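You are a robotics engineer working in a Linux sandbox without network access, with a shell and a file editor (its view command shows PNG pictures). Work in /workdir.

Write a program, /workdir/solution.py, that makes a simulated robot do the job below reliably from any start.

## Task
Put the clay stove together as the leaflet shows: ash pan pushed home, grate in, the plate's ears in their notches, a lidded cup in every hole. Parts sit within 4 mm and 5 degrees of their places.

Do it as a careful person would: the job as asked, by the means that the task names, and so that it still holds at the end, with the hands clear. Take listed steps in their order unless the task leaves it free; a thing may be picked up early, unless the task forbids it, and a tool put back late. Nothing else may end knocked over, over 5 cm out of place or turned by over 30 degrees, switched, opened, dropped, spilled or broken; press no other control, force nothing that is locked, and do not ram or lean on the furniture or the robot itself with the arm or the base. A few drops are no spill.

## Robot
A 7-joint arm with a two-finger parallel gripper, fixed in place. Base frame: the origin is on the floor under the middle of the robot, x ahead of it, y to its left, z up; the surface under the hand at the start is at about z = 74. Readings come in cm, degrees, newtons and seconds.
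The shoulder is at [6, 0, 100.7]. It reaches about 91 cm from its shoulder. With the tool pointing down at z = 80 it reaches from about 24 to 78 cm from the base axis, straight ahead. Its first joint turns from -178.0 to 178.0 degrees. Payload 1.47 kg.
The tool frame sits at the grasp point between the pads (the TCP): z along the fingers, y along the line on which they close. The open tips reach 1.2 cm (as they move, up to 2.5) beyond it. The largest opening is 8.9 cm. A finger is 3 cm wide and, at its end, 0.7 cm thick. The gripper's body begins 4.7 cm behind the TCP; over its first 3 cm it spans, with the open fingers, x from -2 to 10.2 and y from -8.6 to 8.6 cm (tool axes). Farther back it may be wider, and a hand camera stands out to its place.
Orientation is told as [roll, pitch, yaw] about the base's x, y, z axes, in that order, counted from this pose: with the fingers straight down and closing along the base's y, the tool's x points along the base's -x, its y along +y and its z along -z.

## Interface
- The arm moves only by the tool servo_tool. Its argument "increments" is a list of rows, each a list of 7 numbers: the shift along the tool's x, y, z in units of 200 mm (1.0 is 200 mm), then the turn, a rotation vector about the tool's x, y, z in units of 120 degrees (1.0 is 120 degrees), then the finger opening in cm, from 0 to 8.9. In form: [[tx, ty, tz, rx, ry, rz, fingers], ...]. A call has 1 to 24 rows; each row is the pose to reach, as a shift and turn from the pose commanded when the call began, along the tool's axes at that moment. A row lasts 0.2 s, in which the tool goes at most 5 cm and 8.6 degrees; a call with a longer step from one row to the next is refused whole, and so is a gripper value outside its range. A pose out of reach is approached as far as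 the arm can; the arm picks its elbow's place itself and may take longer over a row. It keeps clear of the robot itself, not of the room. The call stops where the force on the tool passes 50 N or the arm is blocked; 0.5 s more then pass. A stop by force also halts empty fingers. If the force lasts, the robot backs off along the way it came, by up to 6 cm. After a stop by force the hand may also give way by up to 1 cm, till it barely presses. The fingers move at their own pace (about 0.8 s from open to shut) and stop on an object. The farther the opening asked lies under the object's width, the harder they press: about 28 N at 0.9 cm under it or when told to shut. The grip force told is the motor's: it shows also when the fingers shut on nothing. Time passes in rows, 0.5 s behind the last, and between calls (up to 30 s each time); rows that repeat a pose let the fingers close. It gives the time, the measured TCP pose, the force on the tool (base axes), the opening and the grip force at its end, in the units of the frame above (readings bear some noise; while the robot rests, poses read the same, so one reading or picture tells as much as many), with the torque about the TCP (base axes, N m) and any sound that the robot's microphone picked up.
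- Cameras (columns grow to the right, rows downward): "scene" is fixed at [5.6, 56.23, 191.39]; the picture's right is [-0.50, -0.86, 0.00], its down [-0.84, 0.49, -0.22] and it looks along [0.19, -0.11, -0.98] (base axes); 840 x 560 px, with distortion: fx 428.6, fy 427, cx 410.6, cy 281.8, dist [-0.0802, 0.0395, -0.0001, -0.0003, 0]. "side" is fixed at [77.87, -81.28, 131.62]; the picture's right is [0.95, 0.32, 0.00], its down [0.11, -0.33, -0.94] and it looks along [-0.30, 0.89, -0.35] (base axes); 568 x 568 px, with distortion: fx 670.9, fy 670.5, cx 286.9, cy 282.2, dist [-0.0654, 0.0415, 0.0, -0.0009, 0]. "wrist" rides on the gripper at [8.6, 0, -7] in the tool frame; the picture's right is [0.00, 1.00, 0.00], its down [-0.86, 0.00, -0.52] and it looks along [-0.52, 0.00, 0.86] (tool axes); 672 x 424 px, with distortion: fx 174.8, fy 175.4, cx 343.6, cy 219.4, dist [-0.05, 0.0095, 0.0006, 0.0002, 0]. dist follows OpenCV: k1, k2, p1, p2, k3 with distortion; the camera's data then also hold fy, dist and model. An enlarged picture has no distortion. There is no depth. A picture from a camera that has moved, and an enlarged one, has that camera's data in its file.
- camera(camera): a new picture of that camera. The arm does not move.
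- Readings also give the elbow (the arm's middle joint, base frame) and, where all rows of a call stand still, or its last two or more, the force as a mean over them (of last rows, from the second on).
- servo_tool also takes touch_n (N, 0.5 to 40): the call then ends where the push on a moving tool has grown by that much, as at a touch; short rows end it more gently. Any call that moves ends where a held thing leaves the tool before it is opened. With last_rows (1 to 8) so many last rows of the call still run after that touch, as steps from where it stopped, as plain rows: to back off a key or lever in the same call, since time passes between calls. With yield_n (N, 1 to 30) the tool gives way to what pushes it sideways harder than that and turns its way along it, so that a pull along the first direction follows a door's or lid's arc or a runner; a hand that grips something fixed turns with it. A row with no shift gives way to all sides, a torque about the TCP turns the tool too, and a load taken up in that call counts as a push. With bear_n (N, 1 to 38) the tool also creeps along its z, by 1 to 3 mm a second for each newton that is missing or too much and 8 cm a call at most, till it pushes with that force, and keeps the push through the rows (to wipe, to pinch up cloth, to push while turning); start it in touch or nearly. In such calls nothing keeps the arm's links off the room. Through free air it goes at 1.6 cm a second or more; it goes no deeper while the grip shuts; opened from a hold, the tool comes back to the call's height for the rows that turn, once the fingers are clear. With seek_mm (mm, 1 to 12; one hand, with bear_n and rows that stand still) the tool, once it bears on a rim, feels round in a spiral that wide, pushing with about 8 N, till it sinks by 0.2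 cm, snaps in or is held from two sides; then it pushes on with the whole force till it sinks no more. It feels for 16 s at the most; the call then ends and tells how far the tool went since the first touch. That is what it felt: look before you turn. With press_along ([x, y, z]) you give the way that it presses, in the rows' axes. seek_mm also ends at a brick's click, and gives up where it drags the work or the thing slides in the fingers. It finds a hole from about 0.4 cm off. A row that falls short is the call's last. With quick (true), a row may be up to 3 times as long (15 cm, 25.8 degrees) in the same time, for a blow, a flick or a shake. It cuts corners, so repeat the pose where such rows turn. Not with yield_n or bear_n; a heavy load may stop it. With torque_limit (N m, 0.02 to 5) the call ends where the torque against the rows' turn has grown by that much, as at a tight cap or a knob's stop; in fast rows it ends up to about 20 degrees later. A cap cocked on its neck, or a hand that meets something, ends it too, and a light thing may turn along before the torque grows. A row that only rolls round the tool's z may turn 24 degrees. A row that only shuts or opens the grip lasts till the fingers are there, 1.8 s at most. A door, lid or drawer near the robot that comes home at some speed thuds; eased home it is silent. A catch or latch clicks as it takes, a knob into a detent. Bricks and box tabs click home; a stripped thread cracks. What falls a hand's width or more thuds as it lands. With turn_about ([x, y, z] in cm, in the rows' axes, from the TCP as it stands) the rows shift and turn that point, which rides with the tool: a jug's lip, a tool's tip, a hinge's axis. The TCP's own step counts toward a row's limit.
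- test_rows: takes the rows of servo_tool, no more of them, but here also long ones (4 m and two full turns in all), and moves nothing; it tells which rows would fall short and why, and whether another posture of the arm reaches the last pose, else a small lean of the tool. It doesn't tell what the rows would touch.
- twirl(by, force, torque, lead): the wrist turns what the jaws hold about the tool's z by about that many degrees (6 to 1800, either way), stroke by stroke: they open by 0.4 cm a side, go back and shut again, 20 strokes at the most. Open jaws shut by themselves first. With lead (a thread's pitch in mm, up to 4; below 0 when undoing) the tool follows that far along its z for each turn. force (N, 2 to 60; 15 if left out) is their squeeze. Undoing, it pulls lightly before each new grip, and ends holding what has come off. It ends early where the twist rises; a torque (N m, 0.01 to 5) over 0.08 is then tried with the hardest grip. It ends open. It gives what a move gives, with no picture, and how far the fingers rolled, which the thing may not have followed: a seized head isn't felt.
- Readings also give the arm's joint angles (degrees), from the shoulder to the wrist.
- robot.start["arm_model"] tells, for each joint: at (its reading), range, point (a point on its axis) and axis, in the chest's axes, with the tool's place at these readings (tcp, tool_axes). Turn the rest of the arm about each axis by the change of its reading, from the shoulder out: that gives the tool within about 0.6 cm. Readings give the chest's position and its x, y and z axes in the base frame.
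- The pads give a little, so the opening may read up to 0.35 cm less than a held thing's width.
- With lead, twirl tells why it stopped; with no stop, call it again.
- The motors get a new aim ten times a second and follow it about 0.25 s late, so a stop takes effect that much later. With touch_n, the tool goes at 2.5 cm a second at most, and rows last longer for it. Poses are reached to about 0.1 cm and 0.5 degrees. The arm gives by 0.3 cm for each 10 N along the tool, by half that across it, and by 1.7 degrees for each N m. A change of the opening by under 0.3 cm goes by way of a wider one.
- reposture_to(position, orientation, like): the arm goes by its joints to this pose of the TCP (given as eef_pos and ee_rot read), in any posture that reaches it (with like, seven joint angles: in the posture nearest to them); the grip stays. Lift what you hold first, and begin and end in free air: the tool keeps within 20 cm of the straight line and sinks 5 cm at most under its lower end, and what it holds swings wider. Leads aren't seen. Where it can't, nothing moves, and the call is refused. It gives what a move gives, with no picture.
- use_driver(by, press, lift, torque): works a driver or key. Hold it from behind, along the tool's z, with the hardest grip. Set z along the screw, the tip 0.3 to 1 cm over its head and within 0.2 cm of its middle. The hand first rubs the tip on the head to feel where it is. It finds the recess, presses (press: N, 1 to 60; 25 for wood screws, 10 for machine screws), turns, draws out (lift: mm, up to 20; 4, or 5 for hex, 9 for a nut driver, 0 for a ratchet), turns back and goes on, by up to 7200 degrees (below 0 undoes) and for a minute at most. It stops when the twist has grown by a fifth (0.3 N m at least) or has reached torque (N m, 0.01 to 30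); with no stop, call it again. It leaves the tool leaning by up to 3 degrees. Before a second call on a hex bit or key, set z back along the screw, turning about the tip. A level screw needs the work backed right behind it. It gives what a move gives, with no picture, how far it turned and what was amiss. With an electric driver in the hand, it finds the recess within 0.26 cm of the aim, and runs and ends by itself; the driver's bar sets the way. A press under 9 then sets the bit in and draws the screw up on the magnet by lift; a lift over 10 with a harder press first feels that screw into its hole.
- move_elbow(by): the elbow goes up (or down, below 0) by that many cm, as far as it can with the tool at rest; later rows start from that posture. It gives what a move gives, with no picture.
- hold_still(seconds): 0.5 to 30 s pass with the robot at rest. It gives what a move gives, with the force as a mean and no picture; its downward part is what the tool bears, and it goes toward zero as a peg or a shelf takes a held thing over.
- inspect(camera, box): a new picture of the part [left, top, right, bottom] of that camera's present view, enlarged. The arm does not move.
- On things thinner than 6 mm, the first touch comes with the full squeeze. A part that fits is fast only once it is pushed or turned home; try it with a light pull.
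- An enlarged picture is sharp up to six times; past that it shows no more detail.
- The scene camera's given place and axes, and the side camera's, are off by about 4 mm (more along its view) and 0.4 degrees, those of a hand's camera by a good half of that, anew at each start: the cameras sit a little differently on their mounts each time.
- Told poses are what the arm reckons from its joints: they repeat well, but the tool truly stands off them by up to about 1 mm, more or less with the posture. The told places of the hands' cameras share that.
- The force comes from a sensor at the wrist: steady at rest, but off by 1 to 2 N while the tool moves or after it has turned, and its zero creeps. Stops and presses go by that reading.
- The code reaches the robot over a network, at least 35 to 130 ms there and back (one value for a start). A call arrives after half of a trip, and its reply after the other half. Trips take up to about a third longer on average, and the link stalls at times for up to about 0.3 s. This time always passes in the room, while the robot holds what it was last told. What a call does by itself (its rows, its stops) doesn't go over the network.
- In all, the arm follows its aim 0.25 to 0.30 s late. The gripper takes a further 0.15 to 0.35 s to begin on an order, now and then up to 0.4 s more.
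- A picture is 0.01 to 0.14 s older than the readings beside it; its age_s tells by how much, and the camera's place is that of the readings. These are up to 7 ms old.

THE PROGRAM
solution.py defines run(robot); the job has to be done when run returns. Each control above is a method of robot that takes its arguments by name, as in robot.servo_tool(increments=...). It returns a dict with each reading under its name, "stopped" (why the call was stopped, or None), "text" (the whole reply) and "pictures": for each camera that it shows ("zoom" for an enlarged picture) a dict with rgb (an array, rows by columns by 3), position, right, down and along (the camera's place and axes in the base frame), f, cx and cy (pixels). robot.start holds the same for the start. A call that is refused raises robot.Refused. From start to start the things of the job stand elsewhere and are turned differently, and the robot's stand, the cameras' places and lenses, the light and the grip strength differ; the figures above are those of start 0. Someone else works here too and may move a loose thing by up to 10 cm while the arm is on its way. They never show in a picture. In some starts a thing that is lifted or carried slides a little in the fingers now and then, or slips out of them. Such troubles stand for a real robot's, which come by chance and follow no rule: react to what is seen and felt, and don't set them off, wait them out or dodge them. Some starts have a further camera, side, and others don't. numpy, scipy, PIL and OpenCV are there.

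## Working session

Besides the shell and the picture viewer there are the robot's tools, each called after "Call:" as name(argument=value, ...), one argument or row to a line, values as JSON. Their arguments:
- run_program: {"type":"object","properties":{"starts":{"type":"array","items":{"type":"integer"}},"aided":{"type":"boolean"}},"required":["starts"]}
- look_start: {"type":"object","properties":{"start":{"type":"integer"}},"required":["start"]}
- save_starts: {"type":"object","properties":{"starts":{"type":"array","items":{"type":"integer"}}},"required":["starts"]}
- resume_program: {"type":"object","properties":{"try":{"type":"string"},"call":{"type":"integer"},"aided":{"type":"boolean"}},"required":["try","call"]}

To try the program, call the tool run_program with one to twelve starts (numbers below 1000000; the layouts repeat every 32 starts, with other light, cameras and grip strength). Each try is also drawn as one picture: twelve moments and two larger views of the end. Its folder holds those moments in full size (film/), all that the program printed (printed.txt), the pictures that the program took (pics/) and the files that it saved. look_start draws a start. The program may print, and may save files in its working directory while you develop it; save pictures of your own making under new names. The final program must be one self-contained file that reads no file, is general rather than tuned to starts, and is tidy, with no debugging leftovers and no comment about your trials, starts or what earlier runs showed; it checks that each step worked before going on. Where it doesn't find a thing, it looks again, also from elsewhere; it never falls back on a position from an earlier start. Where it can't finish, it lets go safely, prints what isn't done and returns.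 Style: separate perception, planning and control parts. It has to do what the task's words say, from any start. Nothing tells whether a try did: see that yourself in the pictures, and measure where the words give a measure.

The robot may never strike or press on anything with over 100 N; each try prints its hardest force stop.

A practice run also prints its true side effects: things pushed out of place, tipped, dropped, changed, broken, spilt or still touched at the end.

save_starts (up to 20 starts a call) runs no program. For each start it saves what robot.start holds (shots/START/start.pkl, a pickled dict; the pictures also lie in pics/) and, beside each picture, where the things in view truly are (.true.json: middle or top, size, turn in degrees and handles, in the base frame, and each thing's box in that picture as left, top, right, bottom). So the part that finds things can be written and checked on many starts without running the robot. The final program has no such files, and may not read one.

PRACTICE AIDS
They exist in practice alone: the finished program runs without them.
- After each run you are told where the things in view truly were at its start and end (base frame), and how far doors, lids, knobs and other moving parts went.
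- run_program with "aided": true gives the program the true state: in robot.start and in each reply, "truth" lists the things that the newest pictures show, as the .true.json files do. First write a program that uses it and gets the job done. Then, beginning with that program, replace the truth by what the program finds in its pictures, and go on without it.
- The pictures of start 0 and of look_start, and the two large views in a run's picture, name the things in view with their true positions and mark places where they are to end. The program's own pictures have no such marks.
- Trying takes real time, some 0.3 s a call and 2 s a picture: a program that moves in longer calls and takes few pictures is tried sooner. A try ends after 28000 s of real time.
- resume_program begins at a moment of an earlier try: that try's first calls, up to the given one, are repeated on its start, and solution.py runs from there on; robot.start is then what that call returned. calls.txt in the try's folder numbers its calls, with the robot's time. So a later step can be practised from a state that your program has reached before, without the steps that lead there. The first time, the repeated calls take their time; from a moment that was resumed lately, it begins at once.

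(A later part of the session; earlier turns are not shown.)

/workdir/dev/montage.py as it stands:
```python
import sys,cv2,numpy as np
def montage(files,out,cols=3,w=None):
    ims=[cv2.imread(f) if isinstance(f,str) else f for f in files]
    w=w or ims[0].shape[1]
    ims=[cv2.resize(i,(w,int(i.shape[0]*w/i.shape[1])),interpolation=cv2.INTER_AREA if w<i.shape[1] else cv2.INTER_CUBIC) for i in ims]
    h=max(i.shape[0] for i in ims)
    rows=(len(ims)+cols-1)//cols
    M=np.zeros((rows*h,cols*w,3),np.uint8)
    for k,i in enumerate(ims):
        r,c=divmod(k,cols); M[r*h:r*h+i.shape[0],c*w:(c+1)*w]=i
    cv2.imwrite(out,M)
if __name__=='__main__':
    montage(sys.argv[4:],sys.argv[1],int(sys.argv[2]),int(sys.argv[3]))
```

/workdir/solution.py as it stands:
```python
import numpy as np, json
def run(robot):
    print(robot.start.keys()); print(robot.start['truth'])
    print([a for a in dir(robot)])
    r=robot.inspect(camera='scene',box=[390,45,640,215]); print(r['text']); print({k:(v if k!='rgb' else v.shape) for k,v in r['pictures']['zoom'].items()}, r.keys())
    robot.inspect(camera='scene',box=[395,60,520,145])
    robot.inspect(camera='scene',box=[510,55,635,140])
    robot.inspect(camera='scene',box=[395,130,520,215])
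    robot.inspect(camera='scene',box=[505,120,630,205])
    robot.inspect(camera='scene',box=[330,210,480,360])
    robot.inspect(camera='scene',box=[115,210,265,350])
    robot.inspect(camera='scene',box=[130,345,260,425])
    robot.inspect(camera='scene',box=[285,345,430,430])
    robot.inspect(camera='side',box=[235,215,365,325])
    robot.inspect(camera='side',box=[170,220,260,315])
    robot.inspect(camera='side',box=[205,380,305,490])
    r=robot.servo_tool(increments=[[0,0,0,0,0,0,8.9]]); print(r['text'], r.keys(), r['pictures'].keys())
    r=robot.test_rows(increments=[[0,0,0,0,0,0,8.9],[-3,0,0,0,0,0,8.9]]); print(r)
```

View /workdir/view/l.png

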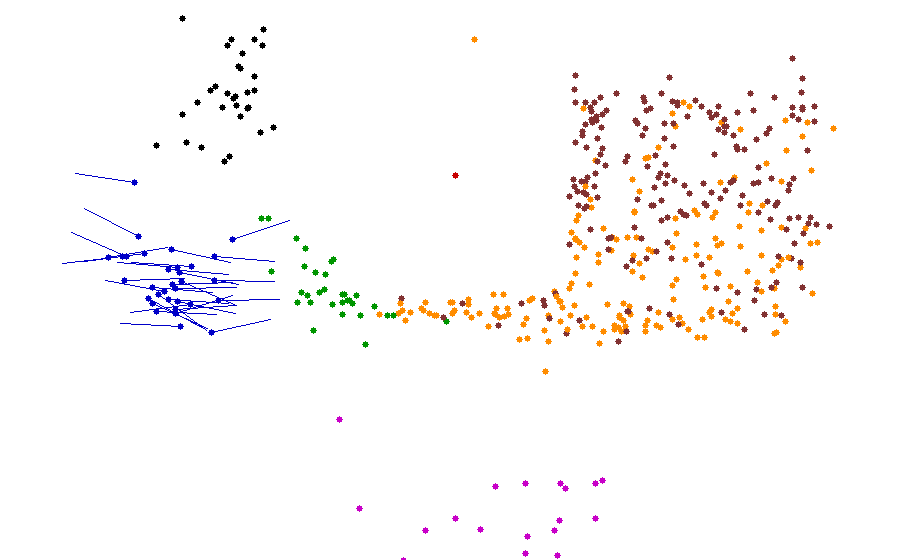

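```bash
cd /workdir; cat > dev/base.py <<'E'
import numpy as np, cv2, pickle, json
from scipy.spatial.transform import Rotation as Rot
R0=np.diag([-1.,1,-1])
def Rz(d): return Rot.from_euler('z',d,degrees=True).as_matrix()
def Ry(d): return Rot.from_euler('y',d,degrees=True).as_matrix()
def Rx(d): return Rot.from_euler('x',d,degrees=True).as_matrix()
def tool_R(head,lean=0):
    # tool x heads toward `head` (deg); lean>0: finger tips swing toward tool x (camera rises)
    return Rz(head-180)@R0@Ry(lean)
def project(pic,P):
    d=np.asarray(P,float)-pic['position']
    z=d@pic['along']; x=d@pic['right']/z; y=d@pic['down']/z
    if pic.get('dist') is not None:
        k1,k2,p1,p2,k3=pic['dist']; r2=x*x+y*y; g=1+r2*(k1+r2*(k2+r2*k3))
        x,y=x*g+2*p1*x*y+p2*(r2+2*x*x),y*g+p1*(r2+2*y*y)+2*p2*x*y
    return np.stack([pic['f']*x+pic['cx'],pic.get('fy',pic['f'])*y+pic['cy']],-1)
class Arm:
    def __init__(s,robot):
        s.robot=robot; s.take(robot.start); s.log=[]; s.wrist0=robot.start['pictures'].get('wrist')
        if s.wrist0 is None: s.wrist0=robot.camera(camera='wrist')['pictures']['wrist']
        w=s.wrist0; s.cp=s.R.T@(w['position']-s.p); s.cR=s.R.T@np.stack([w['right'],w['down'],w['along']],1)
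        s.grip=s.r['grip_width']
    def take(s,r):
        s.r=r; s.p=np.array(r['eef_pos']); s.R=Rot.from_euler('xyz',r['ee_rot'],degrees=True).as_matrix()@R0; s.q=np.array(r['joint angles'])
    def rows(s,poses,**kw):
        rows=[[*(s.R.T@(p-s.p)/20),*(Rot.from_matrix(s.R.T@R).as_rotvec(degrees=True)/120),s.grip] for p,R in poses]
        r=s.robot.servo_tool(increments=[[float(v) for v in x] for x in rows],**kw); s.take(r); return r
    def go(s,p=None,R=None,step=4.,turn=7.5,grip=None,hold=0,**kw):
        p=s.p if p is None else np.array(p,float); R=s.R if R is None else R
        if grip is not None: s.grip=grip
        p0,Ra=s.p,s.R; v=Rot.from_matrix(Ra.T@R).as_rotvec()
        n=int(max(1,np.ceil(np.linalg.norm(p-p0)/step),np.ceil(np.degrees(np.linalg.norm(v))/turn)))
        poses=[(p0+(p-p0)*k/n,Ra@Rot.from_rotvec(v*k/n).as_matrix()) for k in range(1,n+1)]
        poses+=poses[-1:]*hold
        for i in range(0,len(poses),20):
            r=s.rows(poses[i:i+20],**kw)
            if r['stopped']: print('stopped',r['stopped']); break
        return r
    def say(s,t=''):
        r=s.r; print(t,r['time_s'],r['eef_pos'],r['ee_rot'],'F',r.get('mean force',r['force']),'T',r['torque'],'w',r['grip_width'],r['finger_force'],'q',r['joint angles'],[ (k,r[k]) for k in r if k not in ('stopped','text','time_s','eef_pos','ee_rot','force','mean force','torque','grip_width','finger_force','joint angles','elbow',"joints allow a turn about the tool's z of",'chest position','chest axes','truth','pictures','arm_model')])
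    def cam(s):
        w=dict(s.wrist0); M=s.R@s.cR; w.update(position=s.p+s.R@s.cp,right=M[:,0],down=M[:,1],along=M[:,2]); return w
    def snap(s,tag,c=None,rad=None):
        if c is None: r=s.robot.camera(camera='wrist'); pic=r['pictures']['wrist']
        else:
            w=s.cam(); c=np.array(c,float); a=np.linspace(0,6.3,24)[:,None]
            d=c-w['position']; d/=np.linalg.norm(d); e=np.cross(d,w['down']); e/=np.linalg.norm(e); f=np.cross(d,e)
            uv=project(w,c+rad*(np.cos(a)*e+np.sin(a)*f)); lo=np.maximum(uv.min(0),0); hi=np.minimum(uv.max(0),[671,423])
            r=s.robot.inspect(camera='wrist',box=[int(lo[0]),int(lo[1]),int(hi[0]),int(hi[1])]); pic=r['pictures']['zoom']
            print(tag,lo,hi,r['text'],pic['f'],pic['cx'],pic['cy'],pic['rgb'].shape)
        s.log.append(dict(tag=tag,pic=pic,p=s.p,R=s.R,q=s.q,w=s.r['grip_width'],truth=r.get('truth')))
        return pic
    def save(s): pickle.dump(s.log,open('log.pkl','wb'))
    def unwind(s):
        a=-s.q[6]
        for k in range(2): s.go(R=s.R@Rz(a/2))
E
cat dev/base.py > solution.py; cat >> solution.py <<'E'
def run(robot):
    A=Arm(robot); print(A.cp,A.cR)
    T={}
    for o in robot.start['truth']: T.setdefault(o['name'],[]).append(o)
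    A.unwind(); A.say()
    S=np.array([55,20,74.])
    for head,off in ((0,[4,0]),(90,[0,4]),(-90,[0,-4])):
        A.go(R=tool_R(0))
        A.go(S+[off[0],off[1],24],tool_R(head)); A.say(); A.snap('stove_top',S+[0,0,10],12)
    A.go(S+[0,0,16],tool_R(0)); A.snap('stove_in',S+[0,0,4],8);A.snap('full')
    A.snap('notch',S+[0,11.3,10],4)
    A.go(S+[0,0,24],tool_R(0))
    # door seen from the front
    A.go(S+[-22,0,24],tool_R(0,20)); A.say()
    A.go(S+[-25,0,24],tool_R(90,0)); A.say()
    A.go(S+[-20,0,24],tool_R(180,0)); A.say()
    A.go(S+[-20,0,4],tool_R(180,0)); A.say(); A.snap('full'); A.snap('door',S+[-8,0,2],6); A.snap('front',S+[0,0,5],13)
    A.go(S+[-20,0,10],tool_R(180,0)); A.snap('door',S+[-8,0,2],6)
    A.go(S+[-20,5,5],tool_R(165,0)); A.snap('door',S+[-8,0,2],6)
    A.go(S+[-20,0,20],tool_R(180,0))
    A.go(S+[-20,0,20],tool_R(90,0))
    for name,rad,h in (('fire grate',7,9),('ash pan',11,12)):
        c=np.array(T[name][0]['centre']); 
        for head in (45,135,-45):
            A.go([c[0],c[1],94],tool_R(45)); A.go([c[0],c[1],94],tool_R(head)); A.go([c[0],c[1],74+h],tool_R(head)); A.say(); A.snap(name,c,rad)
    c=np.array(T['mould plate'][0]['centre'])
    A.go([45,50,94],tool_R(45))
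    for head,lean,p in ((45,30,[58,51,90]),(135,0,[54,50,92]),(-45,0,[56,47,94])):
        A.go(R=tool_R(45,10),p=[54,48,94]);A.go(p,tool_R(head,lean)); A.say(); A.snap('plate',c,13)
    A.go([40,30,98],tool_R(0)); A.go([45,-5,98],tool_R(0))
    for name in ('clay cake cup','clay cup lid'):
        c=min((np.array(o['centre']) for o in T[name]),key=lambda c:np.hypot(c[0]-45,c[1]+15))
        for head,h in ((0,7),(90,7),(-90,5.5)):
            A.go([c[0],c[1],88],tool_R(0)); A.go([c[0],c[1],88],tool_R(head)); A.go([c[0],c[1],74+h],tool_R(head)); A.say(); A.snap(name,c,3.3)
        A.go([c[0],c[1]-10,74+5.5],tool_R(-90));A.snap(name,c,3.3)
        A.go([c[0],c[1],88])
    A.snap('full')
    for g in (5.4,1.5,0):
        A.go(grip=g,hold=5); A.say(); A.snap('fingers',A.p,4.5)
    A.save()
E
```

```text
(no output)
```

Call:
run_program(
  starts=[20],
  aided=true,
)

```text
start 20: the program ran to its end; ended at 152 s after 102 calls; force stops 0; side effects: none; picture: runs/004_start20/film.png
truly, at the start (base frame, cm): clay stove middle [55.0, 20.0, 79.3], turned -90.0 degrees; ash pan middle [41.1, 59.3, 75.6], turned -12.0 degrees; fire grate middle [42.7, 37.7, 75.7], turned -91.0 degrees; mould plate middle [65.3, 56.8, 76.2], turned -7.0 degrees; clay cake cup middle [65.4, 2.8, 75.2], turned -110.0 degrees; clay cup lid middle [50.0, -14.2, 75.7], turned 5.0 degrees; clay cake cup middle [57.0, -4.3, 75.2], turned -88.0 degrees; clay cup lid middle [34.5, 9.8, 75.7], turned -15.0 degrees; clay cake cup middle [63.0, -18.5, 75.2], turned -84.0 degrees; clay cup lid middle [46.1, -4.7, 75.7], turned 41.0 degrees; clay cake cup middle [47.2, -27.3, 75.2], turned -150.0 degrees; clay cup lid middle [33.2, -3.4, 75.7], turned 86.0 degrees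; clay cake cup middle [45.1, 3.6, 75.2], turned 91.0 degrees; clay cup lid middle [58.5, -27.4, 75.7], turned -23.0 degrees; clay cake cup middle [33.7, -11.9, 75.2], turned 7.0 degrees; clay cup lid middle [35.1, -25.8, 75.7], turned -12.0 degrees
truly, at the end (base frame, cm): clay stove middle [55.0, 20.0, 79.3], turned -90.0 degrees; ash pan middle [41.1, 59.3, 75.6], turned -12.0 degrees; fire grate middle [42.7, 37.7, 75.7], turned -91.0 degrees; mould plate middle [65.3, 56.8, 76.2], turned -7.0 degrees; clay cake cup middle [65.4, 2.8, 75.2], turned -110.0 degrees; clay cup lid middle [50.0, -14.2, 75.7], turned 5.0 degrees; clay cake cup middle [57.0, -4.3, 75.2], turned -88.0 degrees; clay cup lid middle [34.5, 9.8, 75.7], turned -15.0 degrees; clay cake cup middle [63.0, -18.5, 75.2], turned -84.0 degrees; clay cup lid middle [46.1, -4.7, 75.7], turned 41.0 degrees; clay cake cup middle [47.2, -27.3, 75.2], turned -150.0 degrees; clay cup lid middle [33.2, -3.4, 75.7], turned 86.0 degrees; clay cake cup middle [45.1, 3.6, 75.2], turned 91.0 degrees; clay cup lid middle [58.5, -27.4, 75.7], turned -23.0 degrees; clay cake cup middle [33.7, -11.9, 75.2], turned 7.0 degrees; clay cup lid middle [35.1, -25.8, 75.7], turned -12.0 degrees
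381.02141549 264.71436098] 5.62 times; it has an f, cx and cy of its own 983.2 336.6 170.9 (422, 672, 3)
 119.8 [33.68, -11.84, 79.43] [0.1, 0.0, 90.2] F [-0.3, 1.1, -0.3] T [-0.17, -0.03, 0.01] w 8.88 0.1 q [43.2, -31.5, -74.6, 159.3, -49.4, 41.6, 102.1] []
clay cake cup [301.62698688 196.72679558] [383.07233482 278.9621661 ] 5.14 times; it has an f, cx and cy of its own 897.7 344.1 120.2 (422, 672, 3)
clay cake cup [314.31564788 278.36564684] [372.9767642  343.23729647] 6.26 times; it has an f, cx and cy of its own 1093.8 339.8 -367.1 (422, 672, 3)
 128.1 [50.01, -14.18, 80.94] [0.1, -0.2, -179.7] F [-0.2, 0.9, -0.6] T [-0.15, -0.03, 0.01] w 8.88 0.1 q [90.4, -47.7, -102.0, 125.0, -57.4, 59.5, 21.1] []
clay cup lid [304.56377301 192.23741079] [381.15268533 269.4042009 ] 5.47 times; it has an f, cx and cy of its own 957.0 342.0 150.1 (422, 672, 3)
 133.6 [49.9, -14.18, 80.97] [-0.3, 0.1, -90.0] F [-0.4, 1.0, -0.6] T [-0.14, -0.05, 0.0] w 8.88 0.1 q [87.8, -63.0, -94.4, 123.8, -68.9, 72.2, -63.0] []
clay cup lid [306.09500046 192.51208591] [382.45834883 269.46251142] 5.47 times; it has an f, cx and cy of its own 957.0 333.7 150.1 (422, 672, 3)
 141.4 [49.88, -14.2, 79.46] [0.4, -0.1, 90.2] F [-0.2, 0.8, -0.4] T [-0.12, -0.02, 0.02] w 8.88 0.1 q [99.1, -33.7, -115.4, 127.1, -43.7, 46.6, 102.7] []
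clay cup lid [298.89959638 199.94885972] [382.58650254 284.6001286 ] 4.95 times; it has an f, cx and cy of its own 864.8 354.1 100.8 (422, 672, 3)
clay cup lid [313.71555972 282.68483399] [373.74728358 349.77149981] 6.06 times; it has an f, cx and cy of its own 1058.8 340.0 -380.3 (422, 672, 3)
 146.9 [49.92, -14.13, 88.02] [0.0, 0.3, 89.8] F [-0.28, 0.69, -0.2] T [-0.1, -0.01, 0.01] w 5.4 0.0 q [86.0, -25.3, -98.9, 125.0, -31.4, 55.1, 95.5] []
fingers [268.57632925 210.82443465] [417.15234397 368.40881708] 2.58 times; it has an f, cx and cy of its own 451.8 339.0 24.4 (422, 672, 3)
 149.5 [49.92, -14.13, 88.02] [0.0, 0.3, 89.8] F [-0.24, 0.64, -0.27] T [-0.09, -0.04, 0.01] w 1.48 0.1 q [86.0, -25.3, -98.9, 125.0, -31.4, 55.1, 95.5] []
fingers [268.57632925 210.82443465] [417.15234397 368.40881708] 2.58 times; it has an f, cx and cy of its own 451.8 339.0 24.4 (422, 672, 3)
 152.1 [49.92, -14.14, 88.02] [0.0, 0.3, 89.8] F [-0.22, 0.58, -0.32] T [-0.09, -0.05, 0.0] w 0.0 22.7 q [86.0, -25.3, -98.9, 125.0, -31.4, 55.1, 95.5] []
fingers [268.57632925 210.82443465] [417.15234397 368.40881708] 2.58 times; it has an f, cx and cy of its own 451.8 339.0 24.4 (422, 672, 3)
```

```bash
cd /workdir; ls runs/004_start20; grep -v times runs/004_start20/printed.txt | cut -c1-200 | head -24; python3 dev/montage.py view/m.jpg 3 640 $(ls runs/004_start20/pics/*.png | tail -n +4 | head -12);  python3 dev/montage.py view/s.jpg 4 480 $(ls runs/004_start20/pics/*.png | tail -n +16)
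```

```text
calls.txt
film
film.png
log.pkl
pics
printed.txt
solution.py
[ 8.55236137  0.06       -7.0750841 ] [[-1.19877644e-03 -8.55497583e-01 -5.17793913e-01]
 [ 1.00000000e+00 -1.40000000e-03  0.00000000e+00]
 [-7.02093328e-04 -5.17793913e-01  8.55497583e-01]]
 5.3 [42.69, -0.52, 104.07] [-0.1, -0.1, -145.6] F [-0.3, 0.8, -0.5] T [-0.11, -0.05, 0.0] w 8.88 0.1 q [43.1, -27.8, -35.5, 125.7, -16.0, 78.1, -20.1] []
 9.0 [59.05, 19.96, 98.04] [0.0, 0.0, -180.0] F [-0.1, 1.0, 0.0] T [-0.15, -0.03, 0.01] w 8.88 0.1 q [42.7, 20.2, -26.5, 90.9, 9.3, 71.2, 14.5] []
 13.1 [55.02, 23.96, 98.01] [0.0, -0.2, -90.2] F [-0.2, 0.5, -0.2] T [-0.07, -0.02, 0.0] w 8.88 0.0 q [36.9, 14.5, -12.3, 97.0, 3.0, 69.0, -65.8] []
 19.3 [55.02, 15.98, 98.05] [0.0, 0.0, 90.0] F [0.0, 0.5, -0.4] T [-0.08, -0.01, 0.01] w 8.88 0.0 q [48.7, 9.7, -32.9, 104.6, 5.7, 67.3, 104.0] []
 26.4 [33.0, 19.91, 98.01] [0.0, 20.2, -179.9] F [-0.2, 0.8, -0.6] T [-0.11, -0.07, -0.04] w 8.88 0.0 q [49.0, -39.5, -4.3, 153.6, -21.4, 53.2, 56.2] []
 29.6 [30.09, 20.1, 97.97] [0.1, 0.0, -89.9] F [-0.1, 0.9, -0.3] T [-0.14, -0.03, 0.02] w 8.88 0.1 q [77.2, -37.6, -31.0, 143.1, -19.5, 71.3, -31.9] []
 32.6 [34.94, 19.92, 98.03] [0.0, 0.4, 0.0] F [-0.1, -0.1, 0.1] T [0.0, -0.01, 0.0] w 8.88 0.0 q [99.7, -42.7, -52.6, 135.2, -33.2, 76.8, -115.4] []
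 34.5 [35.06, 20.1, 78.04] [0.0, 0.2, -0.1] F [0.0, 0.1, 0.2] T [-0.01, 0.01, 0.0] w 8.88 0.0 q [124.5, -26.5, -95.5, 149.6, -46.6, 37.6, -111.5] []
 45.8 [42.71, 37.76, 83.06] [-0.4, -0.1, -135.0] F [0.2, 0.7, -0.5] T [-0.11, 0.01, 0.0] w 8.88 0.1 q [80.9, 25.8, -38.2, 113.2, 21.6, 48.2, -14.2] []
 51.7 [42.75, 37.75, 83.03] [-0.3, 0.0, -45.2] F [-0.3, 0.6, 0.2] T [-0.1, -0.06, 0.0] w 8.88 0.0 q [73.5, 23.8, -29.8, 113.2, 15.9, 47.2, -100.1] []
 59.3 [42.66, 37.74, 82.97] [0.3, -0.3, 135.1] F [-0.2, 1.1, -0.1] T [-0.16, -0.04, 0.01] w 8.88 0.1 q [94.9, 33.6, -54.9, 112.0, 34.9, 53.0, 67.0] []
 64.5 [41.13, 59.3, 86.04] [0.1, -0.1, -135.2] F [-0.3, 1.3, -0.4] T [-0.2, -0.03, 0.01] w 8.88 0.1 q [74.6, 56.1, -30.6, 55.3, 26.0, 74.5, 4.0] []
 70.4 [41.09, 59.38, 86.21] [0.0, 0.2, -44.9] F [-0.4, 0.3, 0.7] T [-0.05, -0.05, 0.0] w 8.88 0.1 q [67.9, 53.5, -16.6, 55.8, 14.2, 72.3, -81.6] []
 78.1 [41.07, 59.3, 86.0] [0.0, 0.0, 135.2] F [-0.1, 1.0, -0.5] T [-0.17, -0.03, 0.0] w 8.88 0.0 q [79.1, 58.9, -41.3, 55.0, 35.6, 76.7, 90.2] []
 84.6 [58.04, 50.92, 89.96] [0.1, 29.7, -135.0] F [-0.6, 0.7, -1.0] T [-0.05, -0.14, -0.07] w 8.88 0.1 q [67.8, 40.5, -29.4, 87.4, 34.6, 29.3, -21.8] []
 90.0 [54.07, 49.97, 92.05] [0.2, -0.2, -45.2] F [0.0, 0.5, -0.1] T [-0.09, -0.01, 0.0] w 8.88 0.0 q [52.8, 54.1, -15.7, 44.8, 12.6, 82.1, -93.1] []
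 97.6 [56.04, 47.03, 94.08] [0.0, 0.1, 135.2] F [-0.2, 0.8, -0.3] T [-0.13, -0.03, 0.01] w 8.88 0.1 q [59.2, 56.7, -41.5, 43.6, 33.5, 88.0, 76.8] []
 106.5 [33.7, -11.87, 81.0] [-0.1, 0.1, -179.7] F [-0.4, 1.1, -0.5] T [-0.18, -0.05, 0.01] w 8.88 0.1 q [48.6, -53.8, -77.7, 156.7, -63.5, 61.6, 22.3] []
 112.1 [33.64, -11.9, 80.95] [-0.3, -0.2, -90.0] F [-0.1, 0.8, -0.5] T [-0.13, -0.02, 0.0] w 8.88 0.0 q [53.9, -73.9, -79.7, 155.2, -74.0, 80.0, -60.8] []
 119.8 [33.68, -11.84, 79.43] [0.1, 0.0, 90.2] F [-0.3, 1.1, -0.3] T [-0.17, -0.03, 0.01] w 8.88 0.1 q [43.2, -31.5, -74.6, 159.3, -49.4, 41.6, 102.1] []
 128.1 [50.01, -14.18, 80.94] [0.1, -0.2, -179.7] F [-0.2, 0.9, -0.6] T [-0.15, -0.03, 0.01] w 8.88 0.1 q [90.4, -47.7, -102.0, 125.0, -57.4, 59.5, 21.1] []
```

View /workdir/view/m.jpg

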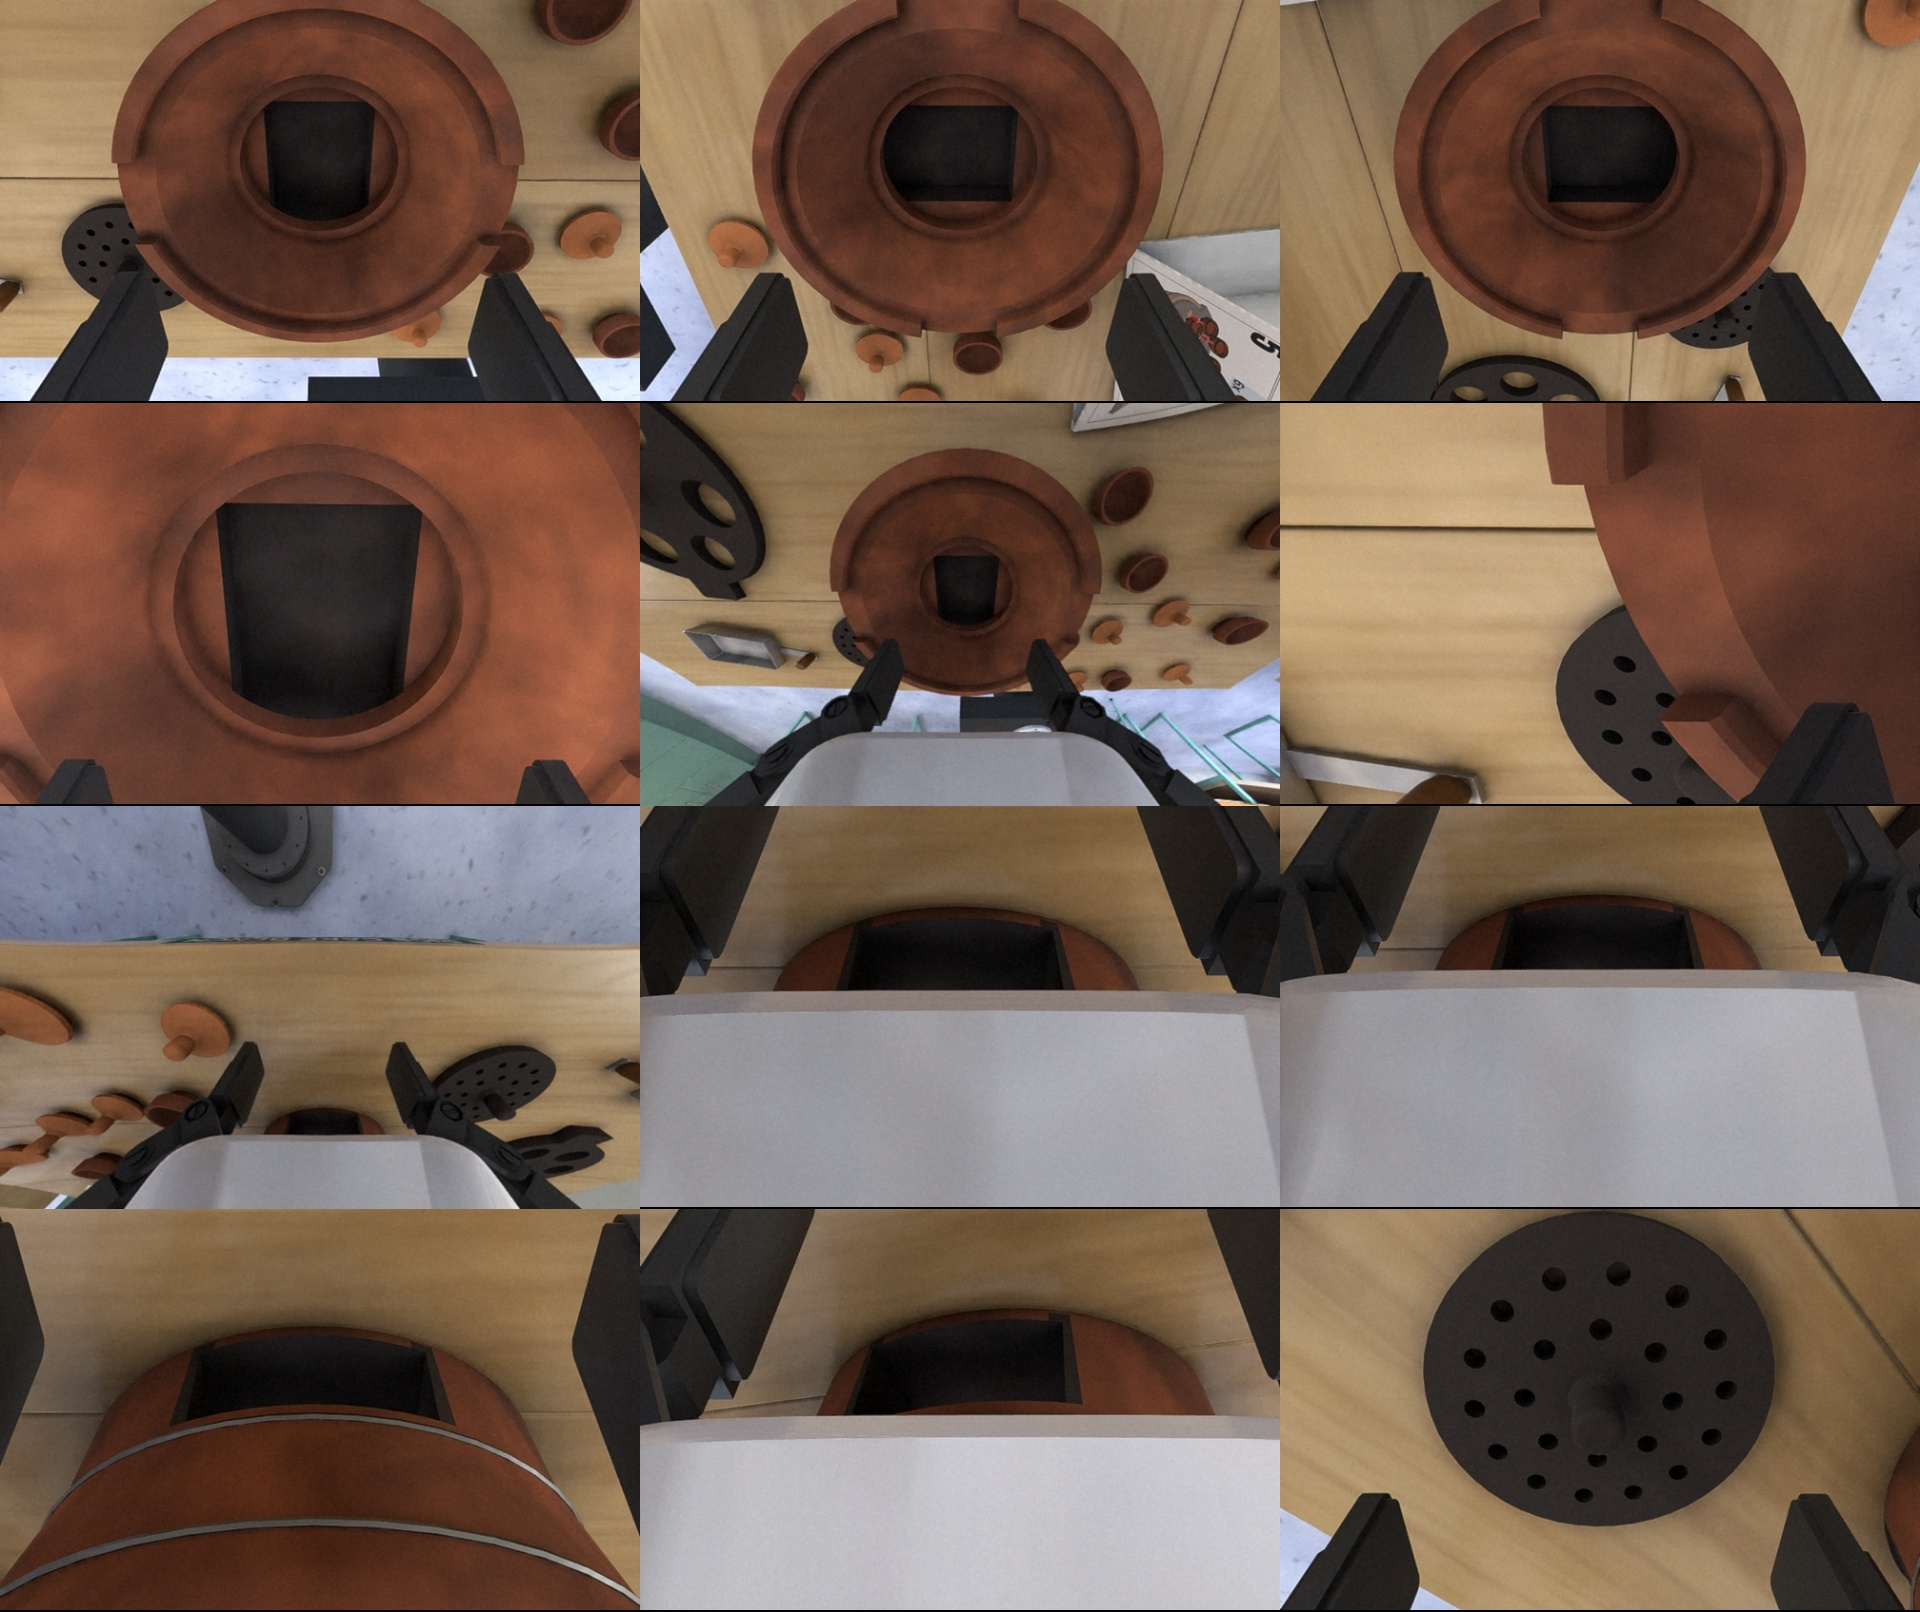

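View /workdir/view/s.jpg

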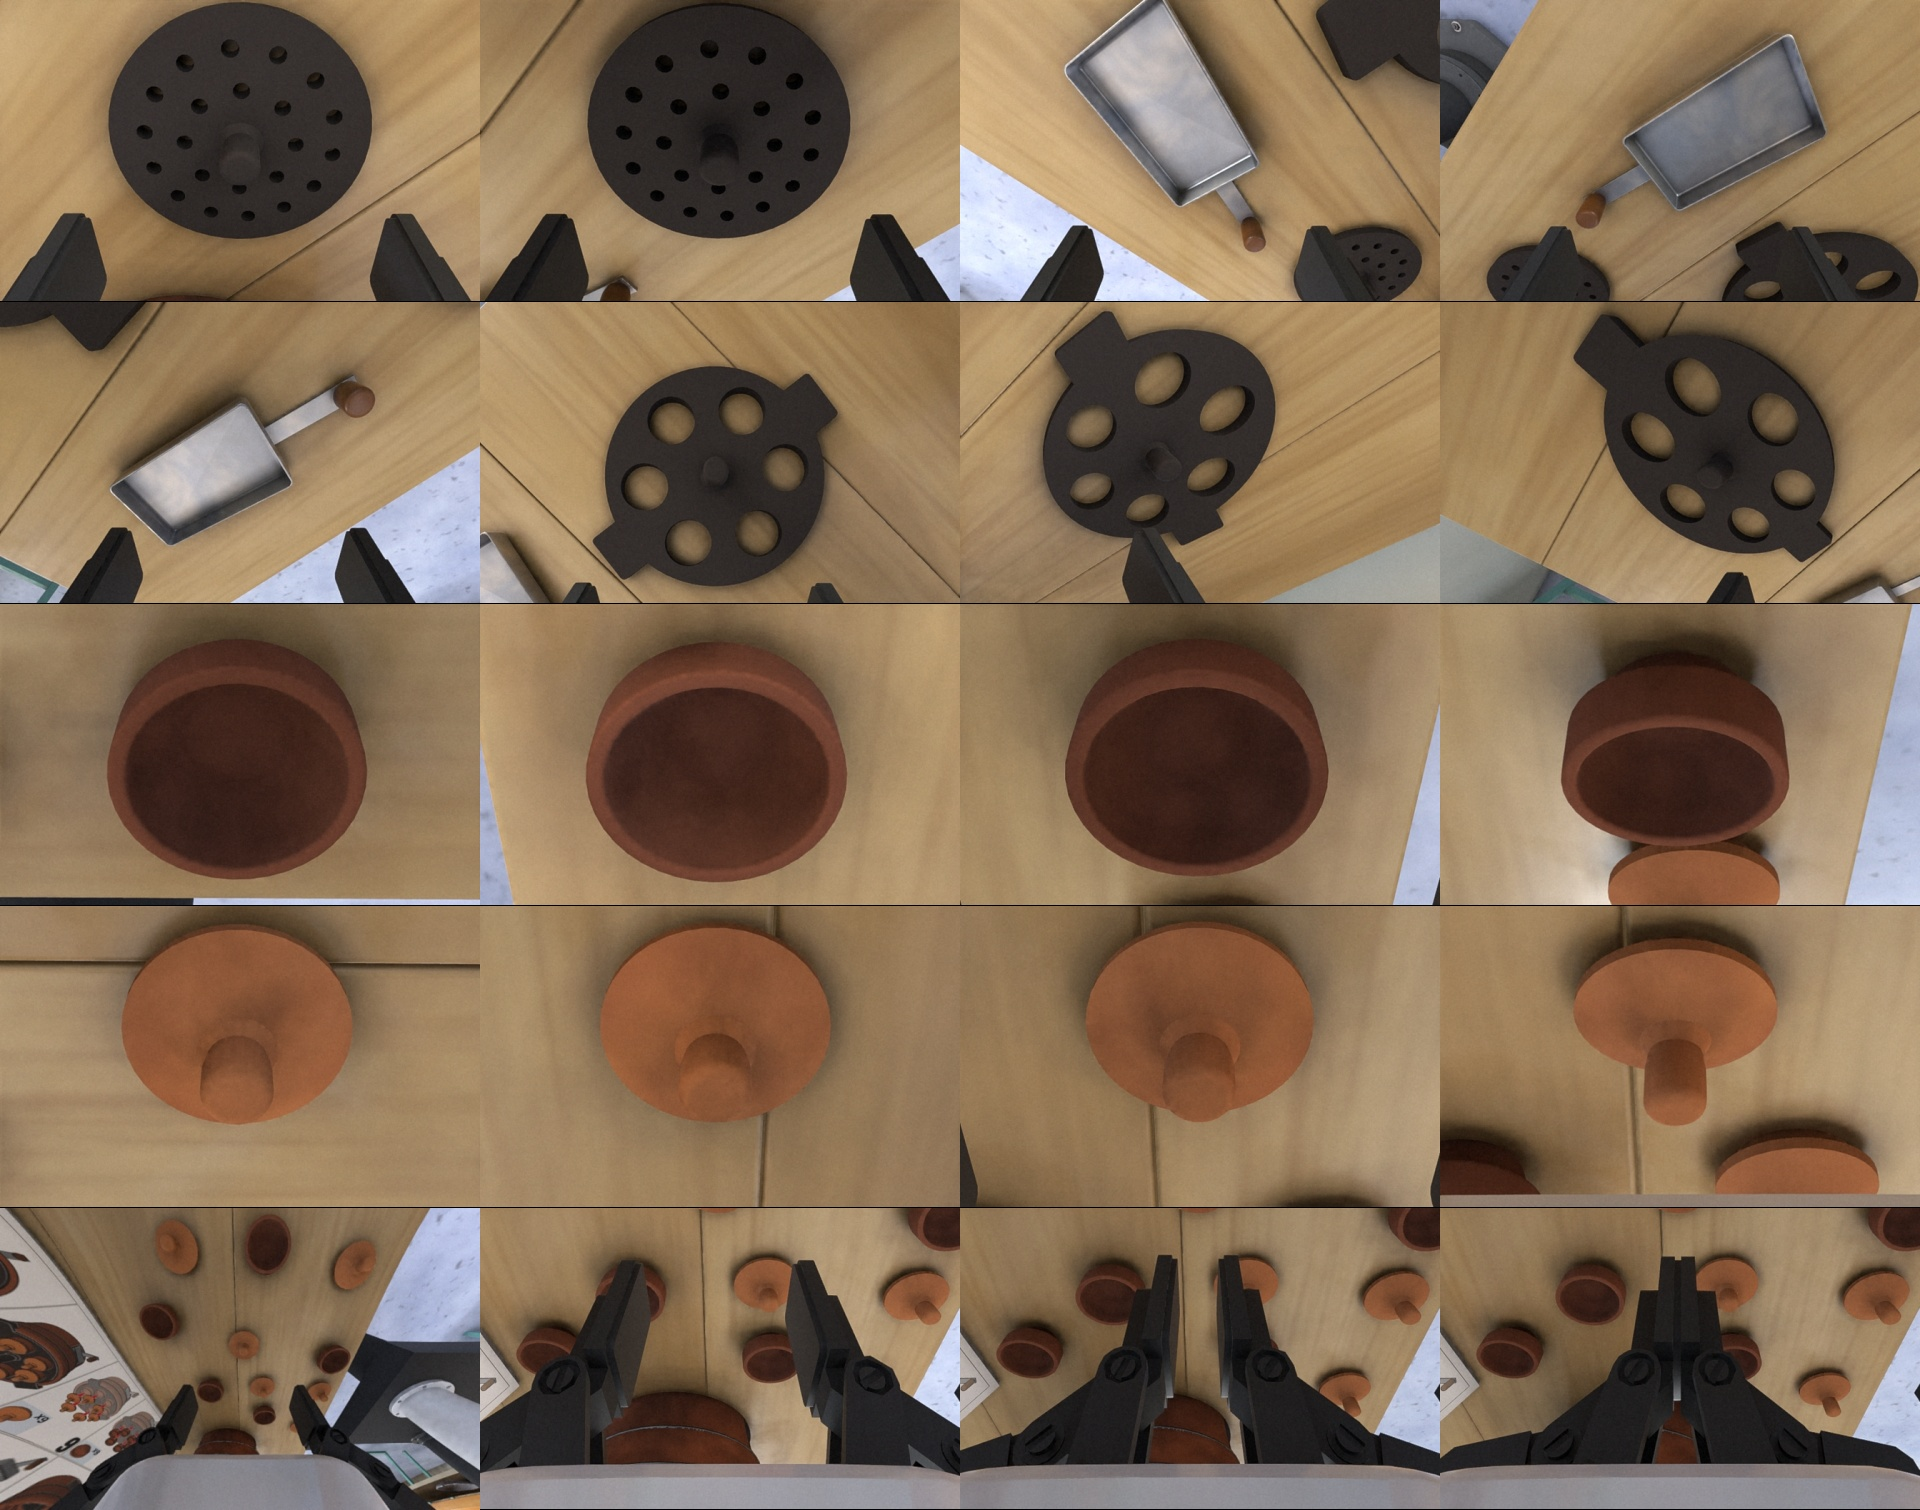

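```bash
cd /workdir; cat > dev/meas.py <<'E'
import sys; sys.path.insert(0,'dev')
from base import *
from montage import montage
from scipy.optimize import least_squares
from scipy.ndimage import map_coordinates
def fixcam(e,c):
    pic=dict(e['pic']); R=e['R']; D=R@Rot.from_rotvec(c[3:6],degrees=True).as_matrix()@R.T
    pic['position']=pic['position']+R@c[:3]
    for k in ('right','down','along'): pic[k]=D@pic[k]
    return pic
def circ(r,z,n=90,c=(0,0),a0=0,a1=360):
    a=np.radians(np.linspace(a0,a1,n,endpoint=False))
    return np.c_[c[0]+r*np.cos(a),c[1]+r*np.sin(a),z+0*a,-np.sin(a),np.cos(a),0*a]
def line(a,b,n=14):
    a=np.array(a,float);b=np.array(b,float);t=np.linspace(0,1,n)[:,None]
    return np.c_[a+(b-a)*t,np.tile((b-a)/np.linalg.norm(b-a),(n,1))]
def place(E,x,y,yaw,z=74):
    R=Rz(yaw); return np.c_[E[:,:3]@R.T+[x,y,z],E[:,3:]@R.T]
def search(pic,E,rng):
    if 'log' not in pic: raise
    uv=project(pic,E[:,:3]); t=project(pic,E[:,:3]+.01*E[:,3:])-uv; t/=np.linalg.norm(t,axis=1)[:,None]; n=np.c_[t[:,1],-t[:,0]]
    s=np.arange(-rng-1,rng+1.01,.5)
    prof=0
    for k in (-2,0,2):
        P=(uv[:,None]+s[None,:,None]*n[:,None]+k*t[:,None]).astype(np.float32)
        prof=prof+cv2.remap(pic['log'],P[...,0],P[...,1],cv2.INTER_LINEAR,borderMode=cv2.BORDER_REPLICATE)/3
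    g=np.linalg.norm(prof[:,2:]-prof[:,:-2],axis=2); i=g[:,1:-1].argmax(1)+1; k=np.arange(len(i))
    a,b,c=g[k,i-1],g[k,i],g[k,i+1]; ok=(b>=a)&(b>=c)&(b>2.0)&(uv>3).all(1)&(uv<[668,418]).all(1)
    d=s[i+1]+.25*(a-c)/(a-2*b+c-1e-9)
    return uv+d[:,None]*n,n,ok
def prep(L):
    for e in L: e['pic']['log']=cv2.GaussianBlur(e['pic']['rgb'].astype(np.float32),(0,0),0.8)
def fit(L,model,P,free,rngs=(10,6,4,3,2,2)):
    camk=['c0','c1','c2','c3','c4','c5']
    for rng in rngs:
        obs=[]
        for e in L:
            pic=fixcam(e,np.array([P[k] for k in camk])); E,vis=model(e,P,pic); q,n,ok=search(pic,E,rng); obs.append((q,n,ok&vis))
        def res(x):
            Q=dict(P);Q.update(zip(free,x)); out=[]
            for e,(q,n,ok) in zip(L,obs):
                pic=fixcam(e,np.array([Q[k] for k in camk])); E,_=model(e,Q,pic); out.append(((project(pic,E[:,:3])-q)*n).sum(1)[ok])
            out.append([(Q[k]-P[k])*.3 for k in free])
            return np.concatenate(out)
        r=least_squares(res,[P[k] for k in free],loss='cauchy',f_scale=max(.4,rng/5),max_nfev=25); P.update(zip(free,r.x))
    print({k:round(float(P[k]),3) for k in free},'med',np.median(np.abs(r.fun)).round(3),len(r.fun))
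def draw(L,model,P,out,cols=3,w=640):
    ims=[]
    for e in L:
        pic=fixcam(e,np.array([P['c%d'%k] for k in range(6)])); E,vis=model(e,P,pic); im=(255*(pic['rgb'][...,::-1]/255)**.7).astype(np.uint8).copy()
        for (u,v),o in zip(project(pic,E[:,:3]),vis):
            if 0<=u<im.shape[1]-1 and 0<=v<im.shape[0]-1: cv2.circle(im,(int(u*16),int(v*16)),12,(0,255,0) if o else (255,0,0),-1,cv2.LINE_AA,4)
        ims.append(im)
    montage(ims,out,cols,w)
def facing(E,pic):
    n=np.c_[E[:,4],-E[:,3],0*E[:,0]]; d=pic['position']-E[:,:3]; return (n*d).sum(1)/np.linalg.norm(d,axis=1)
def model(e,P,pic):
    t=e['tag']; parts=[]
    def add(E,pose,rule=None):
        E=place(E,*pose); f=facing(E,pic); parts.append((E,np.ones(len(E),bool) if rule is None else f>.08 if rule=='near' else f<-.03))
    if t=='fire grate':
        pose=P['gx'],P['gy'],0; add(circ(P['gr'],P['gh']),pose,'far'); add(circ(P['gr'],P['g0']),pose,'near')
    if t=='plate':
        pose=P['px'],P['py'],P['pa']
        for a in (20,200): add(circ(P['pr'],P['ph'],40,a0=a,a1=a+140),pose,'far'); add(circ(P['pr'],P['p0'],40,a0=a,a1=a+140),pose,'near')
        for a in np.radians(np.arange(30,360,60)):
            c=P['hR']*np.array([np.cos(a),np.sin(a)]); add(circ(P['hr'],P['hh'],24,c),pose,'near'); add(circ(P['hr0'],0,24,c),pose,'far')
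        for s in (0,180):
            for z,rule in ((P['eh'],'far'),(P['e0'],'near')):
                w,l=P['ew'],P['el']
                add(np.r_[line([10.8,-w,z],[12.6,-w,z],6),line([l,-w+.5,z],[l,w-.5,z],8),line([12.6,w,z],[10.8,w,z],6)],(pose[0],pose[1],pose[2]+s),rule)
    if t=='clay cake cup':
        pose=P['cx'],P['cy'],0; add(circ(P['cr'],P['ch']),pose,'far'); add(circ(P['cr'],P['cb']),pose,'near'); add(circ(P['ci'],P['cih']),pose)
    if t=='clay cup lid':
        pose=P['lx'],P['ly'],0; add(circ(P['lr'],P['lh']),pose,'far'); add(circ(P['lr'],P['lb']),pose,'near')
    if t=='ash pan':
        pose=P['ax'],P['ay'],P['aa']; w,f,b,h=P['aw'],9.7,P['ab'],P['ah']
        add(np.r_[line([w,b+.5,h],[w,f-.5,h],30),line([w-.5,f,h],[.5-w,f,h],20),line([-w,f-.5,h],[-w,b+.5,h],30),line([.5-w,b,h],[w-.5,b,h],20)],pose,'far')
        add(np.r_[line([w,b+.5,0],[w,f-.5,0],30),line([w-.5,f,0],[.5-w,f,0],20),line([-w,f-.5,0],[-w,b+.5,0],30),line([.5-w,b,0],[w-.5,b,0],20)],pose,'near')
        add(np.r_[line([P['sw'],-7,P['sh']],[P['sw'],-3,P['sh']]),line([-P['sw'],-3,P['sh']],[-P['sw'],-7,P['sh']])],pose)
        add(circ(P['kr'],P['kh'],30,(0,P['ky'])),pose,'far')
    if t in('stove_top','stove_in','notch','full'):
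        pose=P['sx'],P['sy'],P['sa']
        for a in (16,196): add(circ(P['sr'],P['sz'],70,a0=a,a1=a+148),pose)
        w,b,h=P['bw'],P['bb'],P['bh']
        add(np.r_[line([w,-2.5,h],[w,2.8,h],20),line([w-.5,b,h],[.5-w,b,h],20),line([-w,2.8,h],[-w,-2.5,h],20)],pose)
        add(circ(P['tr'],P['tz'],20,a0=235,a1=305),pose)
        for a in (-9,171): add(circ(P['nr'],P['nz'],10,a0=a,a1=a+20),pose)
    return np.concatenate([p[0] for p in parts]),np.concatenate([p[1] for p in parts])
if __name__=='__main__':
    L=pickle.load(open('runs/004_start20/log.pkl','rb')); prep(L)
    P=dict(c0=0,c1=0,c2=0,c3=0,c4=0,c5=0,gx=42.7,gy=37.7,gr=6.3,gh=.9,g0=0,px=65.3,py=56.8,pa=-7,pr=10.5,ph=1.2,p0=0,hR=7,hr=2.2,hr0=2.2,hh=1.2,eh=1.2,e0=0,ew=2.3,el=13.1,
      cx=33.7,cy=-11.9,cr=2.7,ch=2.3,cb=.9,ci=2.3,cih=2.4,lx=50,ly=-14.2,lr=2.65,lh=.9,lb=.6,ax=41.1,ay=59.3,aa=-12,aw=3.7,ab=-2.3,ah=2,sw=.8,sh=.3,kr=.8,kh=3.1,ky=-8.6,
      sx=55,sy=20,sa=-90,sr=11.9,sz=10.4,bw=4,bb=3.4,bh=3.4,tr=5.6,tz=4.6,nr=11.9,nz=9.7)
    sel=lambda *t:[e for e in L if e['tag'] in t]
    fit(sel('fire grate','clay cake cup','clay cup lid','plate','stove_top'),model,P,'c0 c1 c2 gx gy cx cy lx ly px py pa sx sy hR'.split(),(16,10,6))
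    fit(sel('stove_top','stove_in','notch'),model,P,'bw bb bh tr tz'.split(),(16,10,6,4))
    U=sel('fire grate','clay cake cup','clay cup lid','plate','stove_top','stove_in','notch')+[L[4]]
    fit(U,model,P,'c0 c1 c2 c3 c4 c5 gx gy gh cx cy lx ly px py pa sx sy sa ph hR hr hr0 hh eh e0 ew el cr ch cb ci cih lr lh lb sz bw bb bh tr tz nr nz'.split(),(8,5,3,2,2))
    fit(sel('ash pan'),model,P,'ax ay aa ab ah sw sh kr kh ky'.split())
    pickle.dump(P,open('dev/P.pkl','wb'))
    draw([L[0],L[3],L[5],sel('ash pan')[0],sel('ash pan')[2],sel('plate')[1],sel('clay cake cup')[3],sel('clay cup lid')[3],sel('fire grate')[0]],model,P,'view/m.jpg')
E
time python3 dev/meas.py
```

```text
{'c0': 0.018, 'c1': 0.219, 'c2': -0.131, 'gx': 42.762, 'gy': 37.774, 'cx': 33.77, 'cy': -11.895, 'lx': 50.045, 'ly': -14.15, 'px': 65.37, 'py': 56.829, 'pa': -7.214, 'sx': 55.018, 'sy': 20.136, 'hR': 6.799} med 1.047 2515
{'bw': 3.886, 'bb': 4.237, 'bh': 3.361, 'tr': 5.526, 'tz': 4.991} med 0.643 760
{'c0': -0.059, 'c1': 0.079, 'c2': -0.182, 'c3': -0.293, 'c4': 0.156, 'c5': -0.314, 'gx': 42.767, 'gy': 37.77, 'gh': 0.974, 'cx': 33.756, 'cy': -11.868, 'lx': 50.051, 'ly': -14.155, 'px': 65.355, 'py': 56.857, 'pa': -7.105, 'sx': 55.043, 'sy': 20.107, 'sa': -90.119, 'ph': 1.131, 'hR': 6.801, 'hr': 2.245, 'hr0': 2.225, 'hh': 1.127, 'eh': 1.102, 'e0': -0.024, 'ew': 2.509, 'el': 13.117, 'cr': 2.691, 'ch': 2.37, 'cb': 1.092, 'ci': 2.323, 'cih': 2.385, 'lr': 2.642, 'lh': 0.966, 'lb': 0.967, 'sz': 10.443, 'bw': 3.883, 'bb': 4.188, 'bh': 3.37, 'tr': 5.583, 'tz': 4.982, 'nr': 11.838, 'nz': 9.754} med 0.246 2888
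{'ax': 41.148, 'ay': 59.488, 'aa': -12.555, 'ab': -2.822, 'ah': 1.907, 'sw': 0.794, 'sh': 0.23, 'kr': 0.914, 'kh': 2.964, 'ky': -8.78} med 0.201 392
real	1m14.226s
user	1m19.855s
sys	0m0.442s
```

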